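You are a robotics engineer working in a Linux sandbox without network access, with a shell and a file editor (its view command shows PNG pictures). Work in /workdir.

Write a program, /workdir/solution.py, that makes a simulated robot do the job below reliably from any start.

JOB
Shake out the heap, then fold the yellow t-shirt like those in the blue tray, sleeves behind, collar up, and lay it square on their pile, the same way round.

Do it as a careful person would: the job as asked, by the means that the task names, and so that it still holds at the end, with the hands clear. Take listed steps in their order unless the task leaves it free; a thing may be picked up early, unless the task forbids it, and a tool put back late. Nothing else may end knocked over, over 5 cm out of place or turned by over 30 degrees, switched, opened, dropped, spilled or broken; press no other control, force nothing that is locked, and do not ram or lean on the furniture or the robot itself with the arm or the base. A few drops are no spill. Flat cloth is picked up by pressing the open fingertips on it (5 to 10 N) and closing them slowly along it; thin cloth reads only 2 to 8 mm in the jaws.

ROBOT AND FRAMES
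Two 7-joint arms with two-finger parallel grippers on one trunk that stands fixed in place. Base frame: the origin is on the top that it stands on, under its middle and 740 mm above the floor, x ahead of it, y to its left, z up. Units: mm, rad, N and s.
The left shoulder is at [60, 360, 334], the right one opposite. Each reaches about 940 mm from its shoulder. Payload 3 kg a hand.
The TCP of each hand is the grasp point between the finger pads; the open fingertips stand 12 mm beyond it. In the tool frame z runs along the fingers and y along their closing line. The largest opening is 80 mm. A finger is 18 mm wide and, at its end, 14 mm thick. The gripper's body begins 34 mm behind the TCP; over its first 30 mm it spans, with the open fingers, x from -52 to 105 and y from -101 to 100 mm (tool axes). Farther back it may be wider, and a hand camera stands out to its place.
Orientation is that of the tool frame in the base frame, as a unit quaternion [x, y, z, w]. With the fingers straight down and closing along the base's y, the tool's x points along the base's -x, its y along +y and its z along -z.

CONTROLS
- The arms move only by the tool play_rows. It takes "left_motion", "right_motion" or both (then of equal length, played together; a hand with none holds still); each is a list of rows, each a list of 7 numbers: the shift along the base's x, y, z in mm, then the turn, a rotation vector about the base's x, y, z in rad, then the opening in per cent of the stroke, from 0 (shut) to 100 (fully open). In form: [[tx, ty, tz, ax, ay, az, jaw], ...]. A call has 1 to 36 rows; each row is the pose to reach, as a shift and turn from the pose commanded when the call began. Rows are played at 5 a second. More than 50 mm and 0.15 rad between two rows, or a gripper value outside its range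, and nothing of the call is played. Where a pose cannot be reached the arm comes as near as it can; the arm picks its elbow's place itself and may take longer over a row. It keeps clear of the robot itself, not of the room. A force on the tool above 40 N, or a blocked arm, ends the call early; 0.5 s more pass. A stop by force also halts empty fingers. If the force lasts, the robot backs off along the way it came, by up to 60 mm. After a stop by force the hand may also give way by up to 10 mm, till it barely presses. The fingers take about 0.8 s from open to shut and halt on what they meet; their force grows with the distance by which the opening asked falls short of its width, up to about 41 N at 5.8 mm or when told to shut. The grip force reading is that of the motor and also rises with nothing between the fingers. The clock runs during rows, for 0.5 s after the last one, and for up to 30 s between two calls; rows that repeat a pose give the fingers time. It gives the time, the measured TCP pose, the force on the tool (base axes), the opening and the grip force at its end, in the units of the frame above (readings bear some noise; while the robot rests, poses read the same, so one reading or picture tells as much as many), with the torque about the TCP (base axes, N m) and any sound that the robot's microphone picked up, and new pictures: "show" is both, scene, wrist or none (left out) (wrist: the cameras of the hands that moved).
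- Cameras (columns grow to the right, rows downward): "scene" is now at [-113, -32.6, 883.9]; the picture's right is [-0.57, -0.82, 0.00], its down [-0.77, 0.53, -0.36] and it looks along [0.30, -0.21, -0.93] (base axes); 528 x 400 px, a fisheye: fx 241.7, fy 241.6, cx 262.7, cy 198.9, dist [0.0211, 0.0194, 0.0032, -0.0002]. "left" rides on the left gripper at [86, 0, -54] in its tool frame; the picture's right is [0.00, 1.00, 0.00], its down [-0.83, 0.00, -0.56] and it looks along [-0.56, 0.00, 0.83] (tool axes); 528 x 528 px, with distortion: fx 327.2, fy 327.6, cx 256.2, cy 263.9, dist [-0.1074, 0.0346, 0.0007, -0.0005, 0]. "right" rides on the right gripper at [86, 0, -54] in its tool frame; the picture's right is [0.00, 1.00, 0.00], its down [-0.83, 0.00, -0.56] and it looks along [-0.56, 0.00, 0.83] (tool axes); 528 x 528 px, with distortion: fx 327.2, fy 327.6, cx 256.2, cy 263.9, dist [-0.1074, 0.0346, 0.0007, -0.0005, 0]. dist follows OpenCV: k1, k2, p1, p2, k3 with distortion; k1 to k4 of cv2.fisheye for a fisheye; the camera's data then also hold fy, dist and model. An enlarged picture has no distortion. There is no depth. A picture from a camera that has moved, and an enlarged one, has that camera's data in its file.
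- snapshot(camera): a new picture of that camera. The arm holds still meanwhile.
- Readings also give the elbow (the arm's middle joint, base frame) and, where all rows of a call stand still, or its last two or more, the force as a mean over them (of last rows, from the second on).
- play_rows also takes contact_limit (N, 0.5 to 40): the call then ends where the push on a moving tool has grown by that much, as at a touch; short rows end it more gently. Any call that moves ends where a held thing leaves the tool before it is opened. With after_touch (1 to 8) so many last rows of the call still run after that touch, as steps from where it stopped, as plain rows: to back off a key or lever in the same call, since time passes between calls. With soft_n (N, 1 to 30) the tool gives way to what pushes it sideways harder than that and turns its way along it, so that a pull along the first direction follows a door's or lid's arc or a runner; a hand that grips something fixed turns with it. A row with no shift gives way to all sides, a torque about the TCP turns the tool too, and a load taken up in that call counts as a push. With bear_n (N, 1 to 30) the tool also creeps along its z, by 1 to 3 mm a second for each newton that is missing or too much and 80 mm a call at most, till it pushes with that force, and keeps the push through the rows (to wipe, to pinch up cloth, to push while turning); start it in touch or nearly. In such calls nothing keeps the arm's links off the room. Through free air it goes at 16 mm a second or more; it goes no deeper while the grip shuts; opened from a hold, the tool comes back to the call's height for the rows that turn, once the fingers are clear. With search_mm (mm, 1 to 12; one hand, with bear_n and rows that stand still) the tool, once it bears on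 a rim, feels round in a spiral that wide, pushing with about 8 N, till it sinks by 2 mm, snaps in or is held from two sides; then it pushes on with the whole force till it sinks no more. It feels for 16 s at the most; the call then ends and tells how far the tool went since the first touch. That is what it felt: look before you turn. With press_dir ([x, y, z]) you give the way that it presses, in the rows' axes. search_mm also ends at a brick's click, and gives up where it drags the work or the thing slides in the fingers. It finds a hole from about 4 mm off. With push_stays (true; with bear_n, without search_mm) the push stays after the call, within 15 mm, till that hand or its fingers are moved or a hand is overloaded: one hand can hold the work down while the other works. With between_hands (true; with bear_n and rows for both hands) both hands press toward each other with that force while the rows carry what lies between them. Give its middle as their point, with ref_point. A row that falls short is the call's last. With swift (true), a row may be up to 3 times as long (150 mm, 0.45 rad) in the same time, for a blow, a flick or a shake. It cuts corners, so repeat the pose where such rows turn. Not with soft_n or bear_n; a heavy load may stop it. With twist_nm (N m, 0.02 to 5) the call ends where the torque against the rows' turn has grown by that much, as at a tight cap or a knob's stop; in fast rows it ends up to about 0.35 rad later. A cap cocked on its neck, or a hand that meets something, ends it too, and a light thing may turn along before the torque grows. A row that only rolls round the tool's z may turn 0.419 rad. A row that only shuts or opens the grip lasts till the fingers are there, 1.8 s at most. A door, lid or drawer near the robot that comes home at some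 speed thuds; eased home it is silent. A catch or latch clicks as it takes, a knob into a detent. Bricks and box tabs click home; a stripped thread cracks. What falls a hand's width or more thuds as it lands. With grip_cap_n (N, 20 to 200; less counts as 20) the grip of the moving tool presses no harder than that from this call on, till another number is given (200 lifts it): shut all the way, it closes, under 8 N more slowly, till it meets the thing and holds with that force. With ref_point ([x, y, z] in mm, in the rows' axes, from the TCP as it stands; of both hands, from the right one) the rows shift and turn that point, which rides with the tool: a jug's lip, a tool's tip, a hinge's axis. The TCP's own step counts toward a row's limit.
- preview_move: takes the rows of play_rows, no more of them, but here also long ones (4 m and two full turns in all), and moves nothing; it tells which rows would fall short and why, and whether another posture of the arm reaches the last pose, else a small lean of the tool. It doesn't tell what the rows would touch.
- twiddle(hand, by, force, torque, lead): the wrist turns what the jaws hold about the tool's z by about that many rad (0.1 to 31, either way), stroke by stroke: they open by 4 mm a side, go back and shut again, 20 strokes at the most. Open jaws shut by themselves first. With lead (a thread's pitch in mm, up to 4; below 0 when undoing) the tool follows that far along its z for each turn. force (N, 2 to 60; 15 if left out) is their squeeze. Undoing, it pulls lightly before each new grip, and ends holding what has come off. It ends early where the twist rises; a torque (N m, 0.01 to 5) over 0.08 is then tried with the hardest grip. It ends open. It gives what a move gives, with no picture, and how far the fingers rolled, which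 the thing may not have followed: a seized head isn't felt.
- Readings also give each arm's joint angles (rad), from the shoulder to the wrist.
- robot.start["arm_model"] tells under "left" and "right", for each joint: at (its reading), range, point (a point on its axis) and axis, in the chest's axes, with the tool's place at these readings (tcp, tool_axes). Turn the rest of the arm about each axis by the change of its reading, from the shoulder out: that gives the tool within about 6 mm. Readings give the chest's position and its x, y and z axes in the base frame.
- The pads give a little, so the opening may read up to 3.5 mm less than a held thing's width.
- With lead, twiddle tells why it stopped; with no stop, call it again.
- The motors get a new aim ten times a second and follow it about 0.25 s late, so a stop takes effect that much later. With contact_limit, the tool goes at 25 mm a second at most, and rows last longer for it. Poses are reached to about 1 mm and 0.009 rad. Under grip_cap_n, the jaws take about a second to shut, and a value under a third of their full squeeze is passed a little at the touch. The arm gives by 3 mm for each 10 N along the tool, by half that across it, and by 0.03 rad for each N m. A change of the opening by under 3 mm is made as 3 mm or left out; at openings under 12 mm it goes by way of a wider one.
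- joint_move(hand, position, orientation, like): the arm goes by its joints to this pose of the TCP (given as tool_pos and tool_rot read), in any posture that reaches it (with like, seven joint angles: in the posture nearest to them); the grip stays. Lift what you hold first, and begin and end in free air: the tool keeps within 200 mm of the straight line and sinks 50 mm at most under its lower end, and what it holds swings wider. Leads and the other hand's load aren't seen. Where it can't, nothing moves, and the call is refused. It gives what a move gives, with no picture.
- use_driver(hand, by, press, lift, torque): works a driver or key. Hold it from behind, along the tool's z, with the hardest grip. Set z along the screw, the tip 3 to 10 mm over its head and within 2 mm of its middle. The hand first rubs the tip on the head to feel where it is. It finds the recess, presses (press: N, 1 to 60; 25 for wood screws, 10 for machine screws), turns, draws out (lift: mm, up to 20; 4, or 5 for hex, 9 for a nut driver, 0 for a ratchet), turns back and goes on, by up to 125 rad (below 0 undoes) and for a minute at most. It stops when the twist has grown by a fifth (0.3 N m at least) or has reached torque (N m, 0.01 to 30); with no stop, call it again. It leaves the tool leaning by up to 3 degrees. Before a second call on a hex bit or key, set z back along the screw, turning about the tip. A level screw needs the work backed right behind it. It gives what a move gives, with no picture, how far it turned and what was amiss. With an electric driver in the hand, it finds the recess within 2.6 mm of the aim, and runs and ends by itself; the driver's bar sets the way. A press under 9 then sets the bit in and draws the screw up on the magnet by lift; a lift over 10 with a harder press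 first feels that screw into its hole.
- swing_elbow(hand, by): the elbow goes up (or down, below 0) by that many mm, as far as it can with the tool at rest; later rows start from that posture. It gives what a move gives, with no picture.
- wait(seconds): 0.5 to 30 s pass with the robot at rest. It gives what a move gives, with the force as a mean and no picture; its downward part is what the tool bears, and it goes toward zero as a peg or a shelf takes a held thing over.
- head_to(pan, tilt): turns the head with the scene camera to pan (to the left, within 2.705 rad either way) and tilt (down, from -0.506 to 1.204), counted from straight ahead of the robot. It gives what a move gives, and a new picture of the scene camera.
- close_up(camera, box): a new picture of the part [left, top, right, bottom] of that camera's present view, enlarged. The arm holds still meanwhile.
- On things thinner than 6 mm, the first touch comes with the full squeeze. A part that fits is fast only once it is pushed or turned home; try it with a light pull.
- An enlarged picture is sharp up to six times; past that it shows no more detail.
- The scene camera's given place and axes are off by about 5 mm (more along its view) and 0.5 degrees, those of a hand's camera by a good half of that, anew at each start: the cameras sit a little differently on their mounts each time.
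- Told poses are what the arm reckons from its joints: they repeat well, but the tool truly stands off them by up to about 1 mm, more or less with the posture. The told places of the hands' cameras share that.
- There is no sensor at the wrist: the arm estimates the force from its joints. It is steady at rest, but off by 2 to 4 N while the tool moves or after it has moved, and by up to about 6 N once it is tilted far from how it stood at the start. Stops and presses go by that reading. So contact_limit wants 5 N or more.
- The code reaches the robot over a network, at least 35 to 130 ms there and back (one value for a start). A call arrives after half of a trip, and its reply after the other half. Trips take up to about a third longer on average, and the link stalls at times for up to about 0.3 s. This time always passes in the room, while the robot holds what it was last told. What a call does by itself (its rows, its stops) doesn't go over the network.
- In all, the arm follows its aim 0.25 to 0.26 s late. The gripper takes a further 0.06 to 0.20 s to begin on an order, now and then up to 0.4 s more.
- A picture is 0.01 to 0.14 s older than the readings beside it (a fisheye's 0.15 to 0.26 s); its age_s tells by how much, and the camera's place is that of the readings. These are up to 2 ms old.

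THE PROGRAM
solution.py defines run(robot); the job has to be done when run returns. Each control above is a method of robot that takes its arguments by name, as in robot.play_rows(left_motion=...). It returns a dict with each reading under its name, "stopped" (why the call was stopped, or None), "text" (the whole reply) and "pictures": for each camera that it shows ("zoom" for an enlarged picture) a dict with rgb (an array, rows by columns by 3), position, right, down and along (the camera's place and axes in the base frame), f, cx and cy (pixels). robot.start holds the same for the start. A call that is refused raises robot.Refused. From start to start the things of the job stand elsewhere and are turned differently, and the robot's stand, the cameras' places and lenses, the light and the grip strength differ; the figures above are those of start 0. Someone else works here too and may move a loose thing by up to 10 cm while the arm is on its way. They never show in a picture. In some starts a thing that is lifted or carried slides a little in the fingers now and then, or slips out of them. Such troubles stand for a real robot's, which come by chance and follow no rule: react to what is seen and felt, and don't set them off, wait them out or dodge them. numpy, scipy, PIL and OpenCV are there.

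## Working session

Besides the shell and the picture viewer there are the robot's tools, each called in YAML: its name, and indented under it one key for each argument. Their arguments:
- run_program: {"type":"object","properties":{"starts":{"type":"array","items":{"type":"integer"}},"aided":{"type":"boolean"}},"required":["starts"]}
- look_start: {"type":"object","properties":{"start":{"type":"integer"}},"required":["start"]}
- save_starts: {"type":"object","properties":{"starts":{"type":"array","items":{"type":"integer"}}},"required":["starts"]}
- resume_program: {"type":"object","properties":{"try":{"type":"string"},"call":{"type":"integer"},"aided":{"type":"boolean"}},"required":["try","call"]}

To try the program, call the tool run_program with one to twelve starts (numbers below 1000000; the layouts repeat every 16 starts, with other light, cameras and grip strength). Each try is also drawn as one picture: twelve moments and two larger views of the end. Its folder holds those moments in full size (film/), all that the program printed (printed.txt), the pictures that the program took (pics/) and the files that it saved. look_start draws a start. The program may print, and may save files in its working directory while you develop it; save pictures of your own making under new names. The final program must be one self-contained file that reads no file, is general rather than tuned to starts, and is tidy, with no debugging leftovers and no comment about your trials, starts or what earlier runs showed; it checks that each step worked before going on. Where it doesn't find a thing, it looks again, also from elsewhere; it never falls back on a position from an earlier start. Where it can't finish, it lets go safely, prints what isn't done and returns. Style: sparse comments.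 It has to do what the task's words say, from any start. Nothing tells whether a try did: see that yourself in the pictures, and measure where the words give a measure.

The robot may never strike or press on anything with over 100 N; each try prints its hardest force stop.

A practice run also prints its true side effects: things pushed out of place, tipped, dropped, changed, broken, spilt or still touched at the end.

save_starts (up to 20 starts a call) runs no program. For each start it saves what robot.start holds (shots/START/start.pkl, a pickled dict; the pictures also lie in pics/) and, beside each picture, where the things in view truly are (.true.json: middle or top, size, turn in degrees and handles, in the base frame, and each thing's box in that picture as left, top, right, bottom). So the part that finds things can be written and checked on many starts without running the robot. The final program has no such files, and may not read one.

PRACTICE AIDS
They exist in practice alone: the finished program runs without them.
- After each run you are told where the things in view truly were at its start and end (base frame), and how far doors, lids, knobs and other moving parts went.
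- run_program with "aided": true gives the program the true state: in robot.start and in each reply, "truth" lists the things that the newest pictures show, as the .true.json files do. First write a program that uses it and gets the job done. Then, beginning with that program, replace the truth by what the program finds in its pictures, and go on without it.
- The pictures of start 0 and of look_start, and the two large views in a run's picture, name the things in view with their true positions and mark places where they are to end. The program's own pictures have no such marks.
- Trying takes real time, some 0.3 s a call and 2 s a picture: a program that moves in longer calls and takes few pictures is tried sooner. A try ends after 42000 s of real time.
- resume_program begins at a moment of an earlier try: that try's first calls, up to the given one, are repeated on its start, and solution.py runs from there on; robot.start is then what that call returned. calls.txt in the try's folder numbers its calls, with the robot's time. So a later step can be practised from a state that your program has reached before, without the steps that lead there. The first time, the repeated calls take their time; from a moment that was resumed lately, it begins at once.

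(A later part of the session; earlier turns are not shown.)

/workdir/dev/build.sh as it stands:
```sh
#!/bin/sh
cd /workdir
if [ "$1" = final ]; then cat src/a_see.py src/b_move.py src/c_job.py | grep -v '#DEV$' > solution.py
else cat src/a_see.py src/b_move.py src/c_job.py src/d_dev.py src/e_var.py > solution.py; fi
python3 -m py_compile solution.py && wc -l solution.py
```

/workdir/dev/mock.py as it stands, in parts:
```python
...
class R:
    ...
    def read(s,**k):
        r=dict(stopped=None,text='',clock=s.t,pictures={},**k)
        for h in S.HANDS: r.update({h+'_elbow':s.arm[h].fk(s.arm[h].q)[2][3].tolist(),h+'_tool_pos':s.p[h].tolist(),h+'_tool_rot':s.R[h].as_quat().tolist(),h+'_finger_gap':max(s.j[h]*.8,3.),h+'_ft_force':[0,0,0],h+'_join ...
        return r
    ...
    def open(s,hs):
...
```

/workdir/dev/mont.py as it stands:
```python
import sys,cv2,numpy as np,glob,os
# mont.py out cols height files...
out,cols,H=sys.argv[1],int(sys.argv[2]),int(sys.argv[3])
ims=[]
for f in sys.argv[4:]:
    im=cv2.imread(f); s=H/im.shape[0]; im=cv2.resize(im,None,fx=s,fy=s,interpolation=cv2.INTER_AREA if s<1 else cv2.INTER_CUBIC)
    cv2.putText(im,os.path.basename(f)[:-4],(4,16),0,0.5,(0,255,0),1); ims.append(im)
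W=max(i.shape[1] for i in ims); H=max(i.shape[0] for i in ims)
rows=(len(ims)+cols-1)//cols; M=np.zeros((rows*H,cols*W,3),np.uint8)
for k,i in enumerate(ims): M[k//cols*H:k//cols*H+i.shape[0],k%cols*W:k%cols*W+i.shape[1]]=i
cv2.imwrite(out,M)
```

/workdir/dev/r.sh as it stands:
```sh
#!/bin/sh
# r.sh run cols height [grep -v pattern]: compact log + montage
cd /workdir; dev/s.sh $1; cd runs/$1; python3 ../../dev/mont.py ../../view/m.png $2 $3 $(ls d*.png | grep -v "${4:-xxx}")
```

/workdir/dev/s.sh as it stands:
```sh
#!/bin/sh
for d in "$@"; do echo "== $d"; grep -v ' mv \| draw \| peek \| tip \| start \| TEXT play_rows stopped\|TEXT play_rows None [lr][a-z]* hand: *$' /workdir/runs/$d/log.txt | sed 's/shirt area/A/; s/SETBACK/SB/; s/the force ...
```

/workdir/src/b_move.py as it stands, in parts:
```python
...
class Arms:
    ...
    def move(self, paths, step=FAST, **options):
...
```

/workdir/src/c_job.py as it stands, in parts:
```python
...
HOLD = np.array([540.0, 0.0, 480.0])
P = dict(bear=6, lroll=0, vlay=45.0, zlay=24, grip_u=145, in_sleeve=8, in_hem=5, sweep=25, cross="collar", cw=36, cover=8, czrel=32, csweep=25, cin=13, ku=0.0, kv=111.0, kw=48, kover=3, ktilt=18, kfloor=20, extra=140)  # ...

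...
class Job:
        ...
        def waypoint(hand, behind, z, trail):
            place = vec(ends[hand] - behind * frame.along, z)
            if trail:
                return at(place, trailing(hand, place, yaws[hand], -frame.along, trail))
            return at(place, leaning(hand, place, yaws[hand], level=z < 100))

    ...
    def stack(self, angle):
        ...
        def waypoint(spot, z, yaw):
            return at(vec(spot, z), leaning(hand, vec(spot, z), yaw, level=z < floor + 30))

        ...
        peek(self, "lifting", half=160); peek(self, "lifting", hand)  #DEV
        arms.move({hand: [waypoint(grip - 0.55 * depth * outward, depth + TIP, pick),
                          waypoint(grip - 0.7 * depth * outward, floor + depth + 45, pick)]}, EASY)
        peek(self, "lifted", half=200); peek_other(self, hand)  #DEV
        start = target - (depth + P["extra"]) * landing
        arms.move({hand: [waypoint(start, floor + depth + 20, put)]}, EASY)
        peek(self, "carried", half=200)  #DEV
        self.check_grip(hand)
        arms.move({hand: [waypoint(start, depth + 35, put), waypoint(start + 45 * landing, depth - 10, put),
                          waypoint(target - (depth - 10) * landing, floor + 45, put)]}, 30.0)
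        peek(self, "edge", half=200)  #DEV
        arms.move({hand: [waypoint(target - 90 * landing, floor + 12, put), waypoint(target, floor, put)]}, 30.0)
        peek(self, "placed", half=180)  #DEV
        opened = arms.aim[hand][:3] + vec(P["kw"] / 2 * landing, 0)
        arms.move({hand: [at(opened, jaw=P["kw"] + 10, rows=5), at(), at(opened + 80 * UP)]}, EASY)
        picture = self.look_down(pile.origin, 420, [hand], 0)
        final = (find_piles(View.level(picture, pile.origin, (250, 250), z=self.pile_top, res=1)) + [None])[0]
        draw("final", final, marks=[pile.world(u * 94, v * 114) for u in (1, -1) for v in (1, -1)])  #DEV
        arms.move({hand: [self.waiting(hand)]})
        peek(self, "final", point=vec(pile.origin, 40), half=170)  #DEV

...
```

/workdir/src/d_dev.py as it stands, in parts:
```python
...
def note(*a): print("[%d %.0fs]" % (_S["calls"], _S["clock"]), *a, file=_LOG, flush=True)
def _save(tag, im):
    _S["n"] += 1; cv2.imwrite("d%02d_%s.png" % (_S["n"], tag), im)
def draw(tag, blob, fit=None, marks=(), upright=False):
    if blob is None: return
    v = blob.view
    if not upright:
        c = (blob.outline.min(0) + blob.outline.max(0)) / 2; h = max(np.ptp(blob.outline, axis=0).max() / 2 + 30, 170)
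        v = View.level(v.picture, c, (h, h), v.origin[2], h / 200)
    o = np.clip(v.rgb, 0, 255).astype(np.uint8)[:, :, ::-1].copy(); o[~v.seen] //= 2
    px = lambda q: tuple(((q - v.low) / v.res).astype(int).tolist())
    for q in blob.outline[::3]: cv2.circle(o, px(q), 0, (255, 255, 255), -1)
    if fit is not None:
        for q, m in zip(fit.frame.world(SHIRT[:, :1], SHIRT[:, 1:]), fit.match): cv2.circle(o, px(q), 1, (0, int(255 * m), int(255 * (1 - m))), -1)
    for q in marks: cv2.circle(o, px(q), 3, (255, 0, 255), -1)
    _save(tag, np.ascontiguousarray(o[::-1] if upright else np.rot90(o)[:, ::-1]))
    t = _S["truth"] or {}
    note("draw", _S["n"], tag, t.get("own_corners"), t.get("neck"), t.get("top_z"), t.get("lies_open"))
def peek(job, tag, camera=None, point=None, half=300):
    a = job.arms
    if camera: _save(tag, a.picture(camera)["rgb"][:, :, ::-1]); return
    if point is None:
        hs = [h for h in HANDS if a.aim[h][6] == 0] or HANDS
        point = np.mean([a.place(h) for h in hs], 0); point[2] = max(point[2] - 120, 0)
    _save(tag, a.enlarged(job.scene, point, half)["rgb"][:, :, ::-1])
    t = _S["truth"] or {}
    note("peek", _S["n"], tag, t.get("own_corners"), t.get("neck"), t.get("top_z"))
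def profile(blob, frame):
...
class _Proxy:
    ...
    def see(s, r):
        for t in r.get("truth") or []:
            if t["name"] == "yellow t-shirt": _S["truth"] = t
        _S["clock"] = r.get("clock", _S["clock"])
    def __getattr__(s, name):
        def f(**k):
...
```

```bash
cd /workdir; grep ' mv ' runs/017_start12/log.txt | cut -c1-200; ls runs/017_start12/pics | head -50
```

```text
[1 126s]   mv 3 l [425, 26, 544] F[0, 0, 0] g40.3 q[1.4, 0.1, -0.6, 1.4, 0.0, 2.0, -0.0] e(-95,-69) r [520, -400, 380] F[0, 1, 0] g40.3 q[0.3, -0.3, -0.4, 2.3, -0.1, 1.2, -0.5] e(34,34)
[3 132s]   mv 31 l [591, -60, 19] F[-1, -1, 1] g34.6 q[-0.1, 1.3, 1.0, 1.4, -1.1, 1.2, -1.2] e(-263,-55) r [494, -158, 19] F[1, 0, 1] g37.1 q[0.5, 0.5, -0.1, 2.4, 0.5, 0.4, -0.7] e(-209,-103)
[4 134s]   mv 73 l [584, -51, 17] F[2, -3, 5] g8.6 q[-0.1, 1.3, 1.0, 1.5, -1.1, 1.2, -1.2] e(-256,-44) r [486, -149, 16] F[2, -1, 7] g9.0 q[0.5, 0.5, -0.0, 2.4, 0.5, 0.3, -0.7] e(-211,-107)
[5 136s]   mv 103 l [583, -50, 21] F[0, -2, 1] g2.2 q[-0.1, 1.3, 1.0, 1.5, -1.1, 1.2, -1.2] e(-255,-42) r [485, -149, 20] F[0, 2, -1] g2.2 q[0.5, 0.5, -0.0, 2.4, 0.5, 0.4, -0.7] e(-207,-105)
[8 140s]   mv 168 l [368, 187, 32] F[-1, -1, 1] g2.5 q[-0.9, 0.9, 1.2, 2.6, -1.3, 0.9, -1.0] e(-36,165) r [260, 100, 33] F[2, 0, 1] g2.2 q[1.3, 0.5, -0.1, 2.4, 0.1, 0.3, 0.3] e(-195,-204)
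[10 142s]   mv 210 l [360, 201, 102] F[0, 0, -1] g40.3 q[-1.2, 0.8, 1.5, 2.7, -1.1, 0.9, -1.2] e(24,188) r [244, 118, 102] F[0, 1, 0] g40.0 q[1.3, 0.3, -0.1, 2.4, 0.1, 0.5, 0.4] e(-154,-165)
[11 144s]   mv 225 l [388, 63, 376] F[0, 0, 0] g40.3 q[-1.3, 0.4, 2.1, 2.1, -0.3, 1.5, 0.3] e(-23,57) r [519, -400, 380] F[0, 2, 0] g40.0 q[0.8, -0.4, -0.8, 2.3, -0.3, 1.2, -0.4] e(74,91)
[14 146s]   mv 241 l [520, 401, 380] F[1, 0, 1] g40.3 q[-1.8, 0.9, 2.0, 2.2, -0.7, 1.5, -0.0] e(147,227) r [414, 36, 25] F[-1, 1, 1] g48.2 q[1.1, 0.6, -0.3, 2.2, 0.9, 0.6, -0.7] e(-232,-205)
[15 149s]   mv 295 r [403, 47, 19] F[1, -1, 6] g17.6 q[1.1, 0.6, -0.3, 2.2, 1.0, 0.6, -0.7] e(-234,-209)
[16 150s]   mv 321 r [403, 47, 24] F[0, 1, 0] g6.1 q[1.1, 0.6, -0.3, 2.2, 0.9, 0.6, -0.7] e(-231,-207)
[18 152s]   mv 357 r [384, 67, 77] F[1, 0, 0] g4.7 q[1.5, 0.5, -0.5, 2.2, 0.5, 0.5, -0.2] e(-186,-208)
[21 154s]   mv 403 r [317, 137, 273] F[1, 1, -1] g4.7 q[1.8, 0.1, -0.7, 2.1, 0.1, 1.0, 0.3] e(-101,-114)
[23 158s]   mv 477 r [514, -310, 249] F[0, 1, -1] g4.3 q[1.2, -0.3, -1.1, 2.5, -0.4, 0.9, 1.2] e(29,84)
[25 160s]   mv 543 r [408, -416, 115] F[2, 2, 0] g4.3 q[1.0, -0.2, -1.3, 2.9, -0.5, 0.4, 1.0] e(20,74)
[27 162s]   mv 631 r [302, -524, 69] F[2, 2, 5] g4.3 q[1.1, -0.2, -1.8, 2.9, -0.4, 0.5, 0.5] e(44,99)
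[29 165s]   mv 696 r [286, -540, 149] F[1, 2, -1] g58.0 q[0.3, -0.6, -1.1, 2.9, -0.7, 0.9, 0.6] e(152,105)
[30 167s]   mv 700 l [520, 400, 380] F[0, 1, 0] g40.3 q[-1.8, 0.9, 2.0, 2.2, -0.8, 1.5, -0.0] e(147,227) r [404, -499, 337] F[-1, 3, -1] g58.0 q[0.6, -0.5, -0.9, 2.3, -0.3, 1.6, 0.3] e(118,119)
[32 170s]   mv 707 r [521, -399, 380] F[0, 0, 0] g58.0 q[1.0, -0.5, -0.9, 2.2, -0.4, 1.3, -0.3] e(97,128)
108_left.json
108_left.png
110_left.json
110_left.png
115_left.json
115_left.png
116_right.json
116_right.png
119_zoom.json
119_zoom.png
122_left.json
122_left.png
123_zoom.json
123_zoom.png
128_right.json
128_right.png
130_zoom.json
130_zoom.png
131_right.json
131_right.png
133_zoom.json
133_zoom.png
136_zoom.json
136_zoom.png
138_zoom.json
138_zoom.png
140_zoom.json
140_zoom.png
144_right.json
144_right.png
146_zoom.json
146_zoom.png
```

```bash
cd /workdir; python3 - <<'E'
import re
s=open('src/c_job.py').read()
old=s[s.index("        arms.move({hand: [waypoint(start, depth + 35, put)"):s.index("        opened = arms.aim[hand]")]
new='''        arms.move({hand: [waypoint(start, depth + 35, put), waypoint(start + 45 * landing, depth - 10, put),
                          waypoint(target - (depth + 10) * landing, P["zedge"], put)]}, 30.0)
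        peek(self, "edge", half=200)  #DEV
        arms.move({hand: [waypoint(target - 100 * landing, P["zedge"], put)]}, 30.0)
        peek(self, "edge", half=200)  #DEV
        arms.move({hand: [waypoint(target - 18 * landing, floor + 30, put)]}, 30.0)
        peek(self, "edge", half=200)  #DEV
        arms.move({hand: [waypoint(target, floor, put)]}, 30.0)
        peek(self, "placed", half=180)  #DEV
'''
s=s.replace(old,new).replace("cin=13","cin=22").replace("kfloor=20, extra=140","kfloor=30, extra=140, zedge=130")
open('src/c_job.py','w').write(s)
d=open('src/d_dev.py').read()
d=d.replace('''            if t["name"] == "yellow t-shirt": _S["truth"] = t
''','''            if t["name"] == "yellow t-shirt": _S["truth"] = t
        _S["pile"] = [(*map(int, t["centre"]), int(t["yaw"])) for t in r.get("truth") or [] if "yaw" in t and t["name"] != "yellow t-shirt"] or _S.get("pile")
''').replace('''note("peek", _S["n"], tag, t.get("own_corners"), t.get("neck"), t.get("top_z"))''','''note("peek", _S["n"], tag, _brief(t), _S.get("pile"))''').replace('''note("draw", _S["n"], tag, t.get("own_corners"), t.get("neck"), t.get("top_z"), t.get("lies_open"))''','''note("draw", _S["n"], tag, _brief(t))''').replace("def _save(",'''def _brief(t): return " ".join("%s=%s" % (k[:4], str(np.array(t[k]).astype(int).tolist()).replace(" ", "")) for k in ("centre", "corners", "own_corners", "neck", "top_z") if k in t)
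def _save(''')
open('src/d_dev.py','w').write(d)
E
dev/build.sh
```

```text
1224 solution.py
```

resume_program:
  try: "013_start12"
  call: 88
  aided: true

```text
start 12: the program ran to its end; ended at 170 s after 37 calls; force stops 0; side effects: none; picture: runs/018_start12/film.png
truly, at the start (base frame, mm): yellow t-shirt middle [362.0, -110.0, 31.0], its own corners (two of the hem, then the upper outer ends) [[405.0, -104.0, 2.0], [358.0, -141.0, 1.0], [327.0, -196.0, 1.0], [367.0, -50.0, 1.0]], the middle of its top edge [312.0, -141.0, 22.0], 20% lying open; folded yellow t-shirt middle [354.0, -483.0, 35.0], turned -43.0 degrees; folded yellow t-shirt middle [358.0, -473.0, 14.0], turned -46.0 degrees; shirt tray middle [349.0, -482.0, 6.0], turned -45.0 degrees
truly, at the end (base frame, mm): yellow t-shirt middle [350.0, -461.0, 59.0], its own corners (two of the hem, then the upper outer ends) [[405.0, -366.0, 60.0], [454.0, -416.0, 62.0], [355.0, -477.0, 50.0], [344.0, -441.0, 63.0]], the middle of its top edge [438.0, -409.0, 74.0], 26% lying open; folded yellow t-shirt middle [354.0, -484.0, 35.0], turned -43.0 degrees; folded yellow t-shirt middle [358.0, -473.0, 14.0], turned -46.0 degrees; shirt tray middle [349.0, -482.0, 6.0], turned -45.0 degrees
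```

```bash
cd /workdir; grep -v ' mv ' runs/018_start12/log.txt | cut -c1-330; dev/r.sh 018_start12 4 380 pinch >/dev/null
```

```text
[0 0s] start 12 {} 03:01:14
[2 126s] profile [(-87, 86), (-86, 85), (-85, 87), (-83, 90), (-77, 90), (-83, 91)] v -434 2
[2 126s] strip [179. 437.]
[2 126s] draw 1 strip cent=[421,25,9] corn=[[492,-170,4],[619,-76,2],[331,235,10],[206,128,6]] own_=[[254,168,24],[325,227,32],[471,-17,30],[465,-58,18]] neck=[571,-107,2] top_=48
[8 140s] slide 40
[9 140s] peek 4 over cent=[352,99,15] corn=[[356,-24,18],[468,98,17],[349,219,6],[216,112,2]] own_=[[267,155,14],[338,213,15],[373,95,5],[329,91,17]] neck=[331,155,25] top_=40 [(358, -473, 14, -46), (354, -483, 35, -43), (349, -482, 6, -45)]
[12 144s] parcel [184. 198.] 133 [356. 101.]
[12 144s] draw 5 parcel cent=[351,101,16] corn=[[216,111,2],[358,-22,17],[469,101,26],[343,222,9]] own_=[[266,155,15],[333,215,18],[372,98,5],[329,92,17]] neck=[327,159,38] top_=63
[13 144s] peek 6 parcel cent=[351,101,16] corn=[[216,111,2],[358,-22,17],[469,101,26],[343,222,9]] own_=[[266,155,15],[333,215,18],[372,98,5],[329,92,17]] neck=[327,159,38] top_=63 [(354, -483, 35, -43), (358, -473, 14, -46), (349, -482, 6, -45)]
[13 144s] carry cost 65 [421.  30.] [ 302. -523.] 43 -44
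[19 152s] peek 8 lifting cent=[346,108,27] corn=[[213,112,2],[340,5,62],[450,108,56],[340,225,10]] own_=[[263,157,15],[331,218,17],[371,101,6],[328,95,17]] neck=[324,162,38] top_=85 [(354, -483, 35, -43), (358, -473, 14, -46), (349, -482, 6, -45)]
[22 154s] peek 10 lifted cent=[313,142,184] corn=[[279,73,249],[387,170,252],[346,226,92],[228,128,109]] own_=[[304,136,72],[344,174,61],[332,142,191],[292,136,179]] neck=[311,179,90] top_=288 [(354, -483, 35, -43), (358, -473, 14, -46), (349, -482, 6, -45)]
[24 157s] peek 11 carried cent=[509,-311,156] corn=[[542,-382,213],[590,-336,75],[490,-225,83],[434,-324,53]] own_=[[490,-315,44],[535,-335,30],[507,-330,165],[500,-291,152]] neck=[536,-314,61] top_=262 [(354, -483, 35, -43), (358, -473, 14, -46), (349, -482, 6, -45)]
[26 160s] peek 12 edge cent=[451,-374,58] corn=[[460,-468,101],[574,-390,3],[472,-258,11],[358,-353,102]] own_=[[491,-326,12],[521,-364,2],[445,-396,48],[444,-354,46]] neck=[534,-342,7] top_=141 [(354, -483, 35, -43), (358, -473, 14, -46), (349, -482, 6, -45)]
[28 161s] peek 13 edge cent=[414,-404,68] corn=[[425,-508,109],[538,-406,18],[410,-284,12],[314,-395,106]] own_=[[460,-327,9],[503,-374,12],[416,-423,62],[407,-384,65]] neck=[497,-360,25] top_=141 [(354, -483, 35, -43), (358, -473, 14, -46), (349, -482, 6, -45)]
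[30 162s] peek 14 edge cent=[360,-454,69] corn=[[258,-450,99],[370,-566,92],[494,-449,58],[353,-322,29]] own_=[[411,-360,56],[460,-411,56],[361,-472,55],[352,-435,65]] neck=[447,-403,70] top_=131 [(354, -483, 35, -43), (358, -473, 14, -46), (349, -482, 6, -45)]
[32 164s] peek 15 placed cent=[351,-461,61] corn=[[244,-468,81],[356,-579,67],[484,-453,61],[349,-324,33]] own_=[[405,-366,60],[454,-416,62],[355,-477,50],[344,-441,63]] neck=[438,-409,74] top_=103 [(354, -484, 35, -43), (358, -473, 14, -46), (349, -482, 6, -45)]
[35 168s] draw 16 final cent=[350,-461,59] corn=[[229,-479,64],[353,-584,71],[484,-453,60],[349,-325,32]] own_=[[405,-366,60],[454,-416,62],[355,-477,50],[344,-441,63]] neck=[438,-409,74] top_=84
[37 170s] peek 17 final cent=[350,-461,59] corn=[[229,-479,64],[353,-584,71],[484,-453,60],[349,-325,32]] own_=[[405,-366,60],[454,-416,62],[355,-477,50],[344,-441,63]] neck=[438,-409,74] top_=84 [(354, -484, 35, -43), (358, -473, 14, -46), (349, -482, 6, -45)]
[37 170s] END
```

View /workdir/view/m.png

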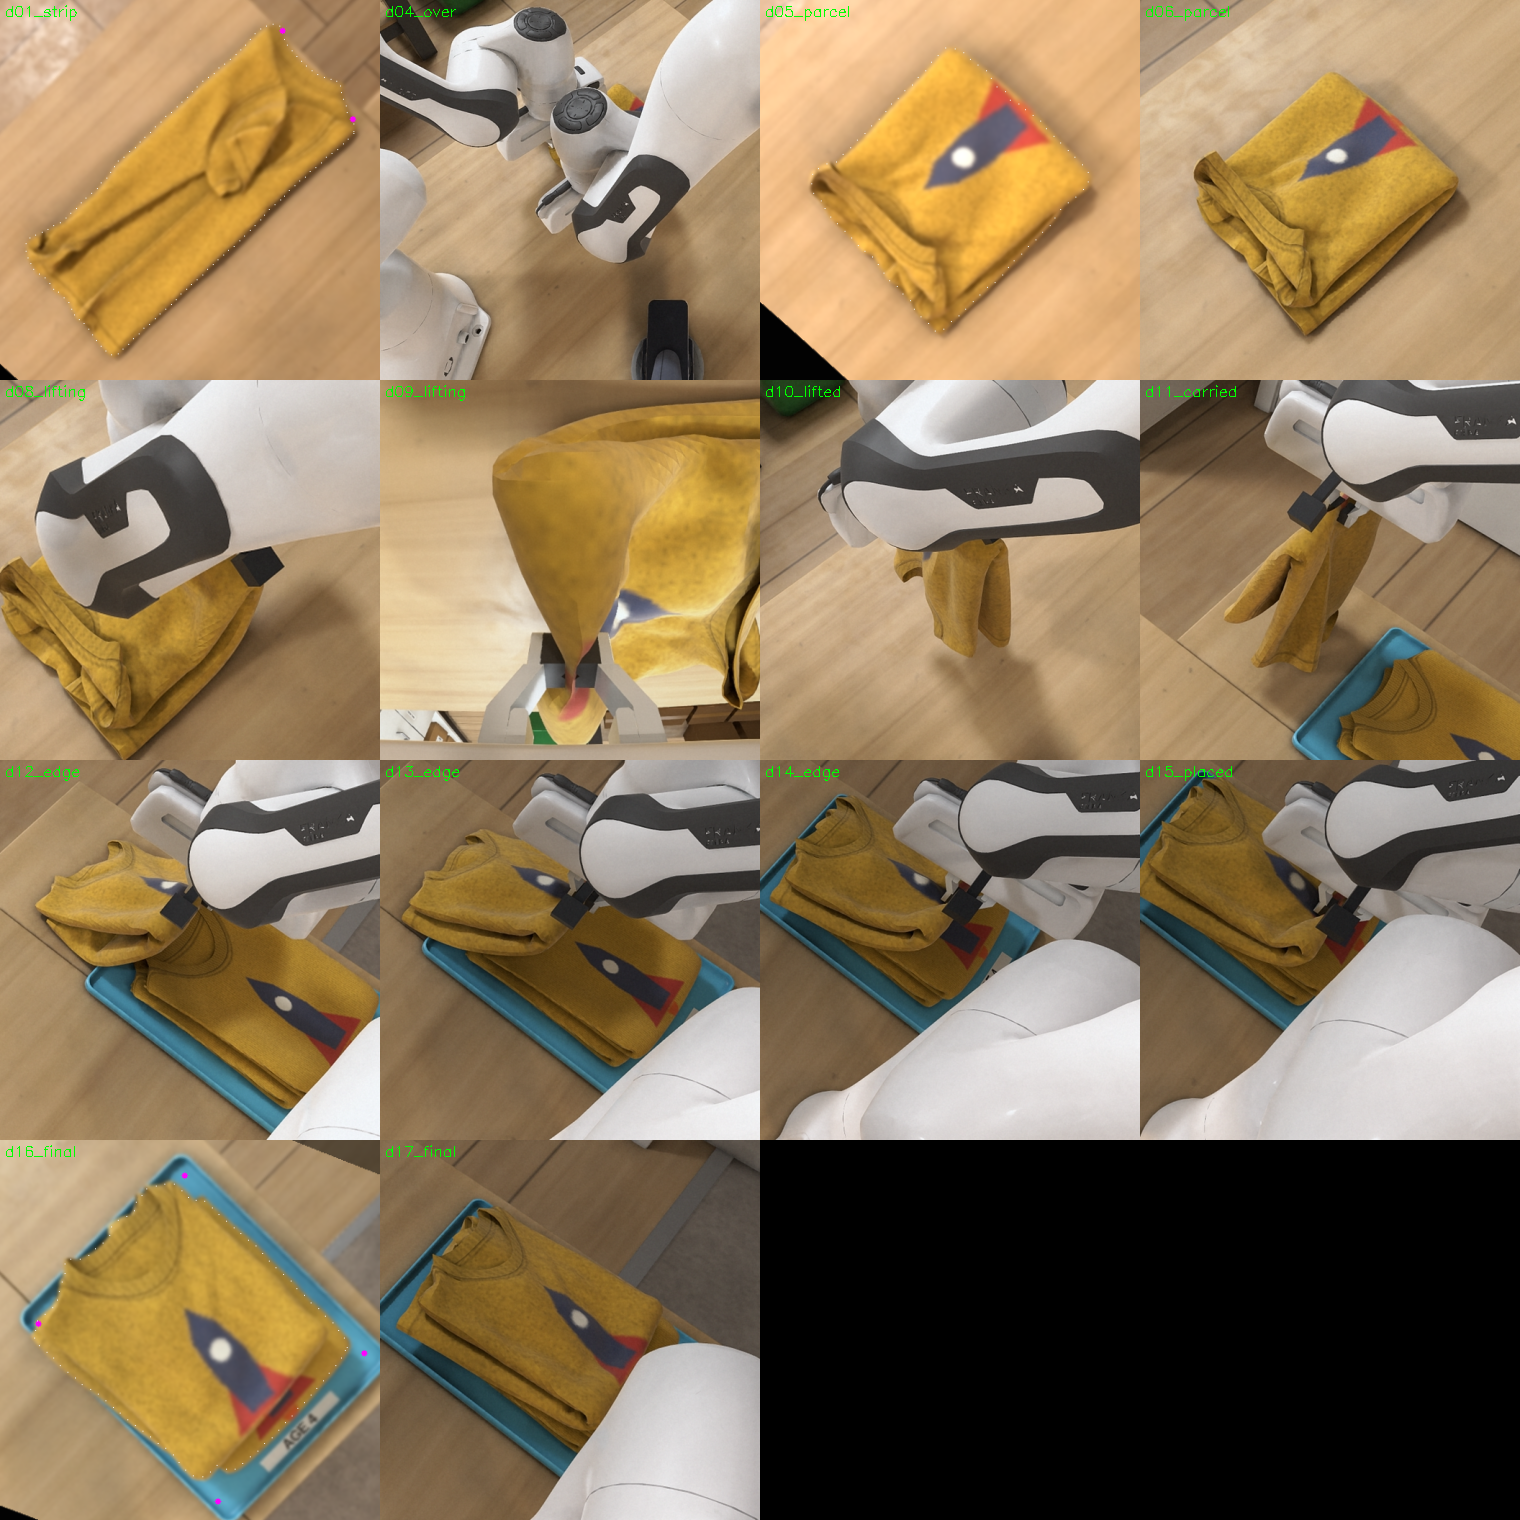

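```bash
cd /workdir; cp -r src src_018; dev/s.sh $(ls runs | grep ^010) | cut -c1-1100
```

```text
== 010_start1
[6 6s] pile [ 480. -509.] 46 [187. 227.] top 40.2 rays 31 [6 6s] edges [(-44, 593), (44, 550), (-48, 570)] [8 9s] A 29072 False None [35 42s] length 450 [36 45s] place [ 320. -140.] -150 cost 115 [43 55s] A 85720 False fit 0.89 yoke 0.92 body 0.26 [49 63s] place [ 300. -120.] -140 cost 616 [56 77s] A 139204 False fit 0.93 yoke 0.87 body 0.41 [58 83s] SB stopped in row 10 (right hand): FORCE [65 90s] A 134344 False fit 0.95 yoke 0.84 body 0.55 [67 95s] SB stopped in row 10 (right hand): FORCE [74 103s] A 128376 False fit 0.93 yoke 0.77 body 0.32 [80 111s] place [ 300. -120.] -140 cost 616 [87 125s] A 150668 False fit 0.95 yoke 0.91 body 0.59 [93 133s] place [ 300. -120.] -140 cost 616 [100 147s] A 136636 False fit 0.95 yoke 0.52 body 0.73 [109 159s] fit 0.92 yoke 0.38 body 0.54 [-1.  1.] 0 [118 172s] strip [210. 410.] [127 184s] parcel [225. 206.] [128 184s] carry cost 30 [591. 118.] [ 502. -487.] 133 127 135 [138 199s] SB stopped in row 2 (right hand): FORCE [138 199s] QUIT 
== 010_start10
[6 6s] pile [509. 543.] -177 [186. 223.] top 38.7 rays 29 [6 6s] edges [(93, 406), (-1, 722), (95, 346)] [8 8s] A 28784 False None [27 37s] length 430 [28 40s] place [340. 120.] 160 cost 62 [35 52s] A 79696 False fit 0.89 yoke 0.68 body 0.19 [39 58s] SB the left hand has no cloth [46 68s] A 77948 False fit 0.92 yoke 0.58 body 0.16 [65 95s] length 427 [66 97s] place [ 340. -120.] -160 cost 62 [73 109s] A 107476 False fit 0.81 yoke 0.52 body 0.18 [92 142s] length 440 [93 145s] place [ 320. -140.] -150 cost 67 [100 158s] A 64728 True fit 0.74 yoke 0.67 body 0.17 [111 180s] QUIT 
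== 010_start12
[6 7s] pile [ 350. -476.] 46 [183. 222.] top 41.2 rays 17 [6 7s] edges [(-44, 477), (44, 546), (-48, 454)] [8 9s] A 28580 False None [35 49s] length 437 [36 52s] place [300. 120.] 150 cost 919 [43 64s] A 73948 False fit 0.85 yoke 0.74 body 0.16 [49 74s] place [520. -80.] -50 cost 9392 [56 86s] A 104740 False fit 0.88 yoke 0.37 body 0.41 [75 113s] length 453 [76 116s] place [300. 120.] 150 cost 1163 [83 127s] A 107376 False fit 0.92 yoke 0.95 body 0.31 [89 136s] place [520. -80.] -50 cost 9837 [96 149s] A 141704 False fit 0.93 yoke 0.44 body 0.87 [105 163s] fit 0.88 yoke 0.76 body 0.32 [62. 77.] 6 [109 170s] SB the right hand has no cloth [116 181s] A 103312 False fit 0.89 yoke 0.66 body 0.38 [118 186s] SB a pose was out of reach [118 186s] QUIT 
== 010_start13
[6 6s] pile [524. 535.] -180 [184. 224.] top 39.6 rays 26 [6 6s] edges [(90, 430), (-1, 722), (92, 378)] [8 8s] A 29152 False None [27 37s] length 484 [28 39s] place [340. 160.] 150 cost 81 [35 51s] A 98292 False fit 0.91 yoke 0.89 body 0.30 [41 60s] place [ 560. -120.] -50 cost 1360 [48 73s] A 144252 False fit 0.94 yoke 0.38 body 0.90 [54 81s] place [ 560. -120.] -50 cost 1362 [61 92s] A 141120 False fit 0.93 yoke 0.40 body 0.90 [66 99s] SB stopped in row 1 (right hand): FORCE [73 110s] A 138916 False fit 0.92 yoke 0.43 body 0.88 [78 117s] SB stopped in row 1 (right hand): FORCE [85 127s] A 133504 False fit 0.92 yoke 0.51 body 0.62 [94 140s] fit 0.88 yoke 0.67 body 0.14 [-11.   6.] -8 [103 152s] strip [219. 432.] [112 167s] parcel [236. 205.] [113 167s] carry cost 33 [360. 191.] [475. 535.] 152 -148 -90 [123 183s] SB stopped in row 2 (left hand): FORCE [124 183s] QUIT 
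== 010_start14
[6 8s] pile [422. 643.] -178 [184. 222.] top 38.3 rays 29 [6 8s] edges [(92, 520), (0, 726)] [8 11s] A 29372 False None [27 37s] length 388 [36 48s] length 399 [45 60s] length 445 [46 63s] place [340. 140.] 160 cost 70 [53 74s] A 34092 False None [72 101s] length 450 [73 104s] place [340. 140.] 160 cost 70 [80 115s] A 90932 False fit 0.87 yoke 0.91 body 0.24 [86 124s] place [ 560. -140.] -50 cost 683 [93 134s] A 146424 False fit 0.96 yoke 0.88 body 0.82 [95 141s] SB stopped in row 10 (right hand): FORCE [102 150s] A 142068 False fit 0.94 yoke 0.89 body 0.66 [108 159s] place [ 560. -140.] -50 cost 683 [112 167s] QUIT 
== 010_start2
[6 7s] pile [746. 452.] 136 [185. 225.] top 41.1 rays 21 [6 7s] edges [(45, 739), (-46, 414), (41, 730)] [8 9s] A 28272 False None [27 34s] length 441 [28 36s] place [320. 240.] 150 cost 127 [35 48s] A 19716 False None [38 53s] SB the left hand has no cloth [45 58s] A 33348 False None [50 67s] SB the hanging shirt was not seen [60 79s] A 28192 False None [79 107s] length 457 [80 110s] place [340. 160.] 160 cost 107 [87 122s] A 80904 False fit 0.89 yoke 0.59 body 0.15 [106 160s] length 419 [107 162s] place [300. 240.] 150 cost 115 [114 172s] A 63764 False fit 0.76 yoke 0.70 body 0.00 [115 176s] QUIT 
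== 010_start3
[6 6s] pile [ 405. -439.] 45 [185. 225.] top 36.1 rays 21 [6 6s] edges [(-45, 491), (45, 534)] [8 9s] A 28000 False None [27 38s] length 418 [28 41s] place [320. 100.] 140 cost 789 [35 53s] A 57104 False None [38 57s] SB the right hand has no cloth [45 65s] A 56780 False None [64 92s] length 386 [73 102s] length 385 [90 119s] length 434 [91 122s] place [300. 120.] 150 cost 411 [98 133s] A 77436 False fit 0.90 yoke 0.61 body 0.20 [104 148s] place [ 520. -100.] -50 cost 7146 [111 160s] A 119096 False fit 0.88 yoke 0.59 body 0.28 [117 171s] place [ 520. -100.] -50 cost 6760 [118 174s] QUIT 
== 010_start4
[6 8s] pile [ 403. -435.] 43 [187. 227.] top 38.8 rays 20 [6 8s] edges [(-46, 487), (44, 542), (-47, 490)] [8 10s] A 28304 False None [35 42s] length 453 [36 45s] place [300. 120.] 150 cost 1010 [43 57s] A 60636 False fit 0.73 yoke 0.47 body 0.17 [64 88s] length 426 [65 92s] place [300. 120.] 150 cost 621 [72 104s] A 73828 False fit 0.80 yoke 0.63 body 0.20 [91 133s] length 445 [92 136s] place [300. 120.] 150 cost 867 [99 148s] A 63664 False fit 0.73 yoke 0.69 body 0.03 [103 164s] QUIT 
== 010_start5
[6 6s] pile [805. 395.] 136 [185. 226.] top 38.6 rays 17 [6 6s] edges [(46, 736), (-45, 514), (42, 730)] [8 9s] A 27848 False None [27 34s] length 425 [28 37s] place [340. 120.] 160 cost 62 [35 48s] A 54708 False None [38 52s] SB the left hand has no cloth [45 59s] A 54824 False None [64 89s] length 421 [65 91s] place [340. 120.] 160 cost 62 [72 104s] A 55868 False None [75 108s] SB the left hand has no cloth [82 115s] A 55888 False None [109 150s] QUIT 
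== 010_start7
[6 8s] pile [495. 752.] -179 [182. 222.] top 40.0 rays 26 [6 8s] edges [(91, 636), (0, 706), (93, 594)] [8 10s] A 28472 False None [27 35s] length 418 [28 37s] place [340. 120.] 160 cost 62 [35 48s] A 69200 True fit 0.73 yoke 0.47 body 0.00 [54 75s] length 454 [55 78s] place [340. 140.] 160 cost 70 [62 89s] A 101864 True fit 0.90 yoke 0.90 body 0.34 [68 98s] place [ 340. -180.] -130 cost 845 [75 111s] A 126308 False fit 0.80 yoke 0.50 body 0.24 [94 137s] length 451 [95 141s] place [ 340. -140.] -160 cost 70 [102 153s] A 97764 True fit 0.86 yoke 0.91 body 0.30 [108 161s] place [ 340. -180.] -130 cost 795 [115 174s] A 125024 False fit 0.79 yoke 0.48 body 0.22 [127 192s] QUIT 
== 010_start8
[6 6s] pile [ 416. -421.] 48 [185. 227.] top 38.1 rays 23 [6 6s] edges [(-42, 486), (43, 542), (-48, 462)] [8 8s] A 26320 False None [35 46s] length 457 [36 49s] place [300. 120.] 150 cost 1452 [43 61s] A 66540 False fit 0.79 yoke 0.64 body 0.22 [72 103s] length 434 [73 106s] place [300. 120.] 150 cost 1084 [80 119s] A 69484 False fit 0.76 yoke 0.82 body 0.12 [101 150s] length 446 [102 152s] place [300. 120.] 150 cost 1262 [109 165s] A 89472 False fit 0.86 yoke 0.90 body 0.14 [111 171s] QUIT 
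== 010_start9
[6 7s] pile [836. 428.] 133 [185. 226.] top 46.1 rays 13 [6 7s] edges [(43, 797), (-45, 470), (42, 782)] [8 9s] A 28160 False None [27 35s] length 413 [28 38s] place [320. 180.] 150 cost 80 [35 48s] A 51504 True None [38 53s] SB the left hand has no cloth [45 59s] A 51468 True None [64 93s] length 428 [65 96s] place [320. 180.] 150 cost 80 [72 109s] A 56188 False None [75 114s] SB the left hand has no cloth [82 121s] A 56376 False None [86 136s] SB the left hand has no cloth [87 136s] QUIT 
```

```bash
cd /workdir/runs; ls 010_start2 | head -60; L=""; for s in 1 10 12 13 14 2 3 4 5 7 8 9; do d=010_start$s; h=$(ls $d/d*held.png | head -1); n=$(ls $d/d*state.png | sed -n 2p); g=$(ls $d/d*hang.png | head -2 | tail -1); L="$L $g $h $n"; done; cat ../dev/mont.py; python3 ../dev/mont.py ../view/m.png 6 280 $L
```

```text
calls.txt
d01_state.png
d02_tip.png
d03_tip.png
d04_hang.png
d05_caught.png
d06_tip.png
d07_tip.png
d08_hang.png
d09_caught.png
d10_held.png
d11_state.png
d12_setback.png
d13_state.png
d14_setback.png
d15_state.png
d16_pinch.png
d17_tip.png
d18_tip.png
d19_hang.png
d20_caught.png
d21_tip.png
d22_tip.png
d23_hang.png
d24_caught.png
d25_held.png
d26_state.png
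d27_pinch.png
d28_tip.png
d29_tip.png
d30_hang.png
d31_caught.png
d32_tip.png
d33_tip.png
d34_hang.png
d35_caught.png
d36_held.png
d37_state.png
film.png
log.txt
printed.txt
solution.py
import sys,cv2,numpy as np,glob,os
# mont.py out cols height files...
out,cols,H=sys.argv[1],int(sys.argv[2]),int(sys.argv[3])
ims=[]
for f in sys.argv[4:]:
    im=cv2.imread(f); s=H/im.shape[0]; im=cv2.resize(im,None,fx=s,fy=s,interpolation=cv2.INTER_AREA if s<1 else cv2.INTER_CUBIC)
    cv2.putText(im,os.path.basename(f)[:-4],(4,16),0,0.5,(0,255,0),1); ims.append(im)
W=max(i.shape[1] for i in ims); H=max(i.shape[0] for i in ims)
rows=(len(ims)+cols-1)//cols; M=np.zeros((rows*H,cols*W,3),np.uint8)
for k,i in enumerate(ims): M[k//cols*H:k//cols*H+i.shape[0],k%cols*W:k%cols*W+i.shape[1]]=i
cv2.imwrite(out,M)
```

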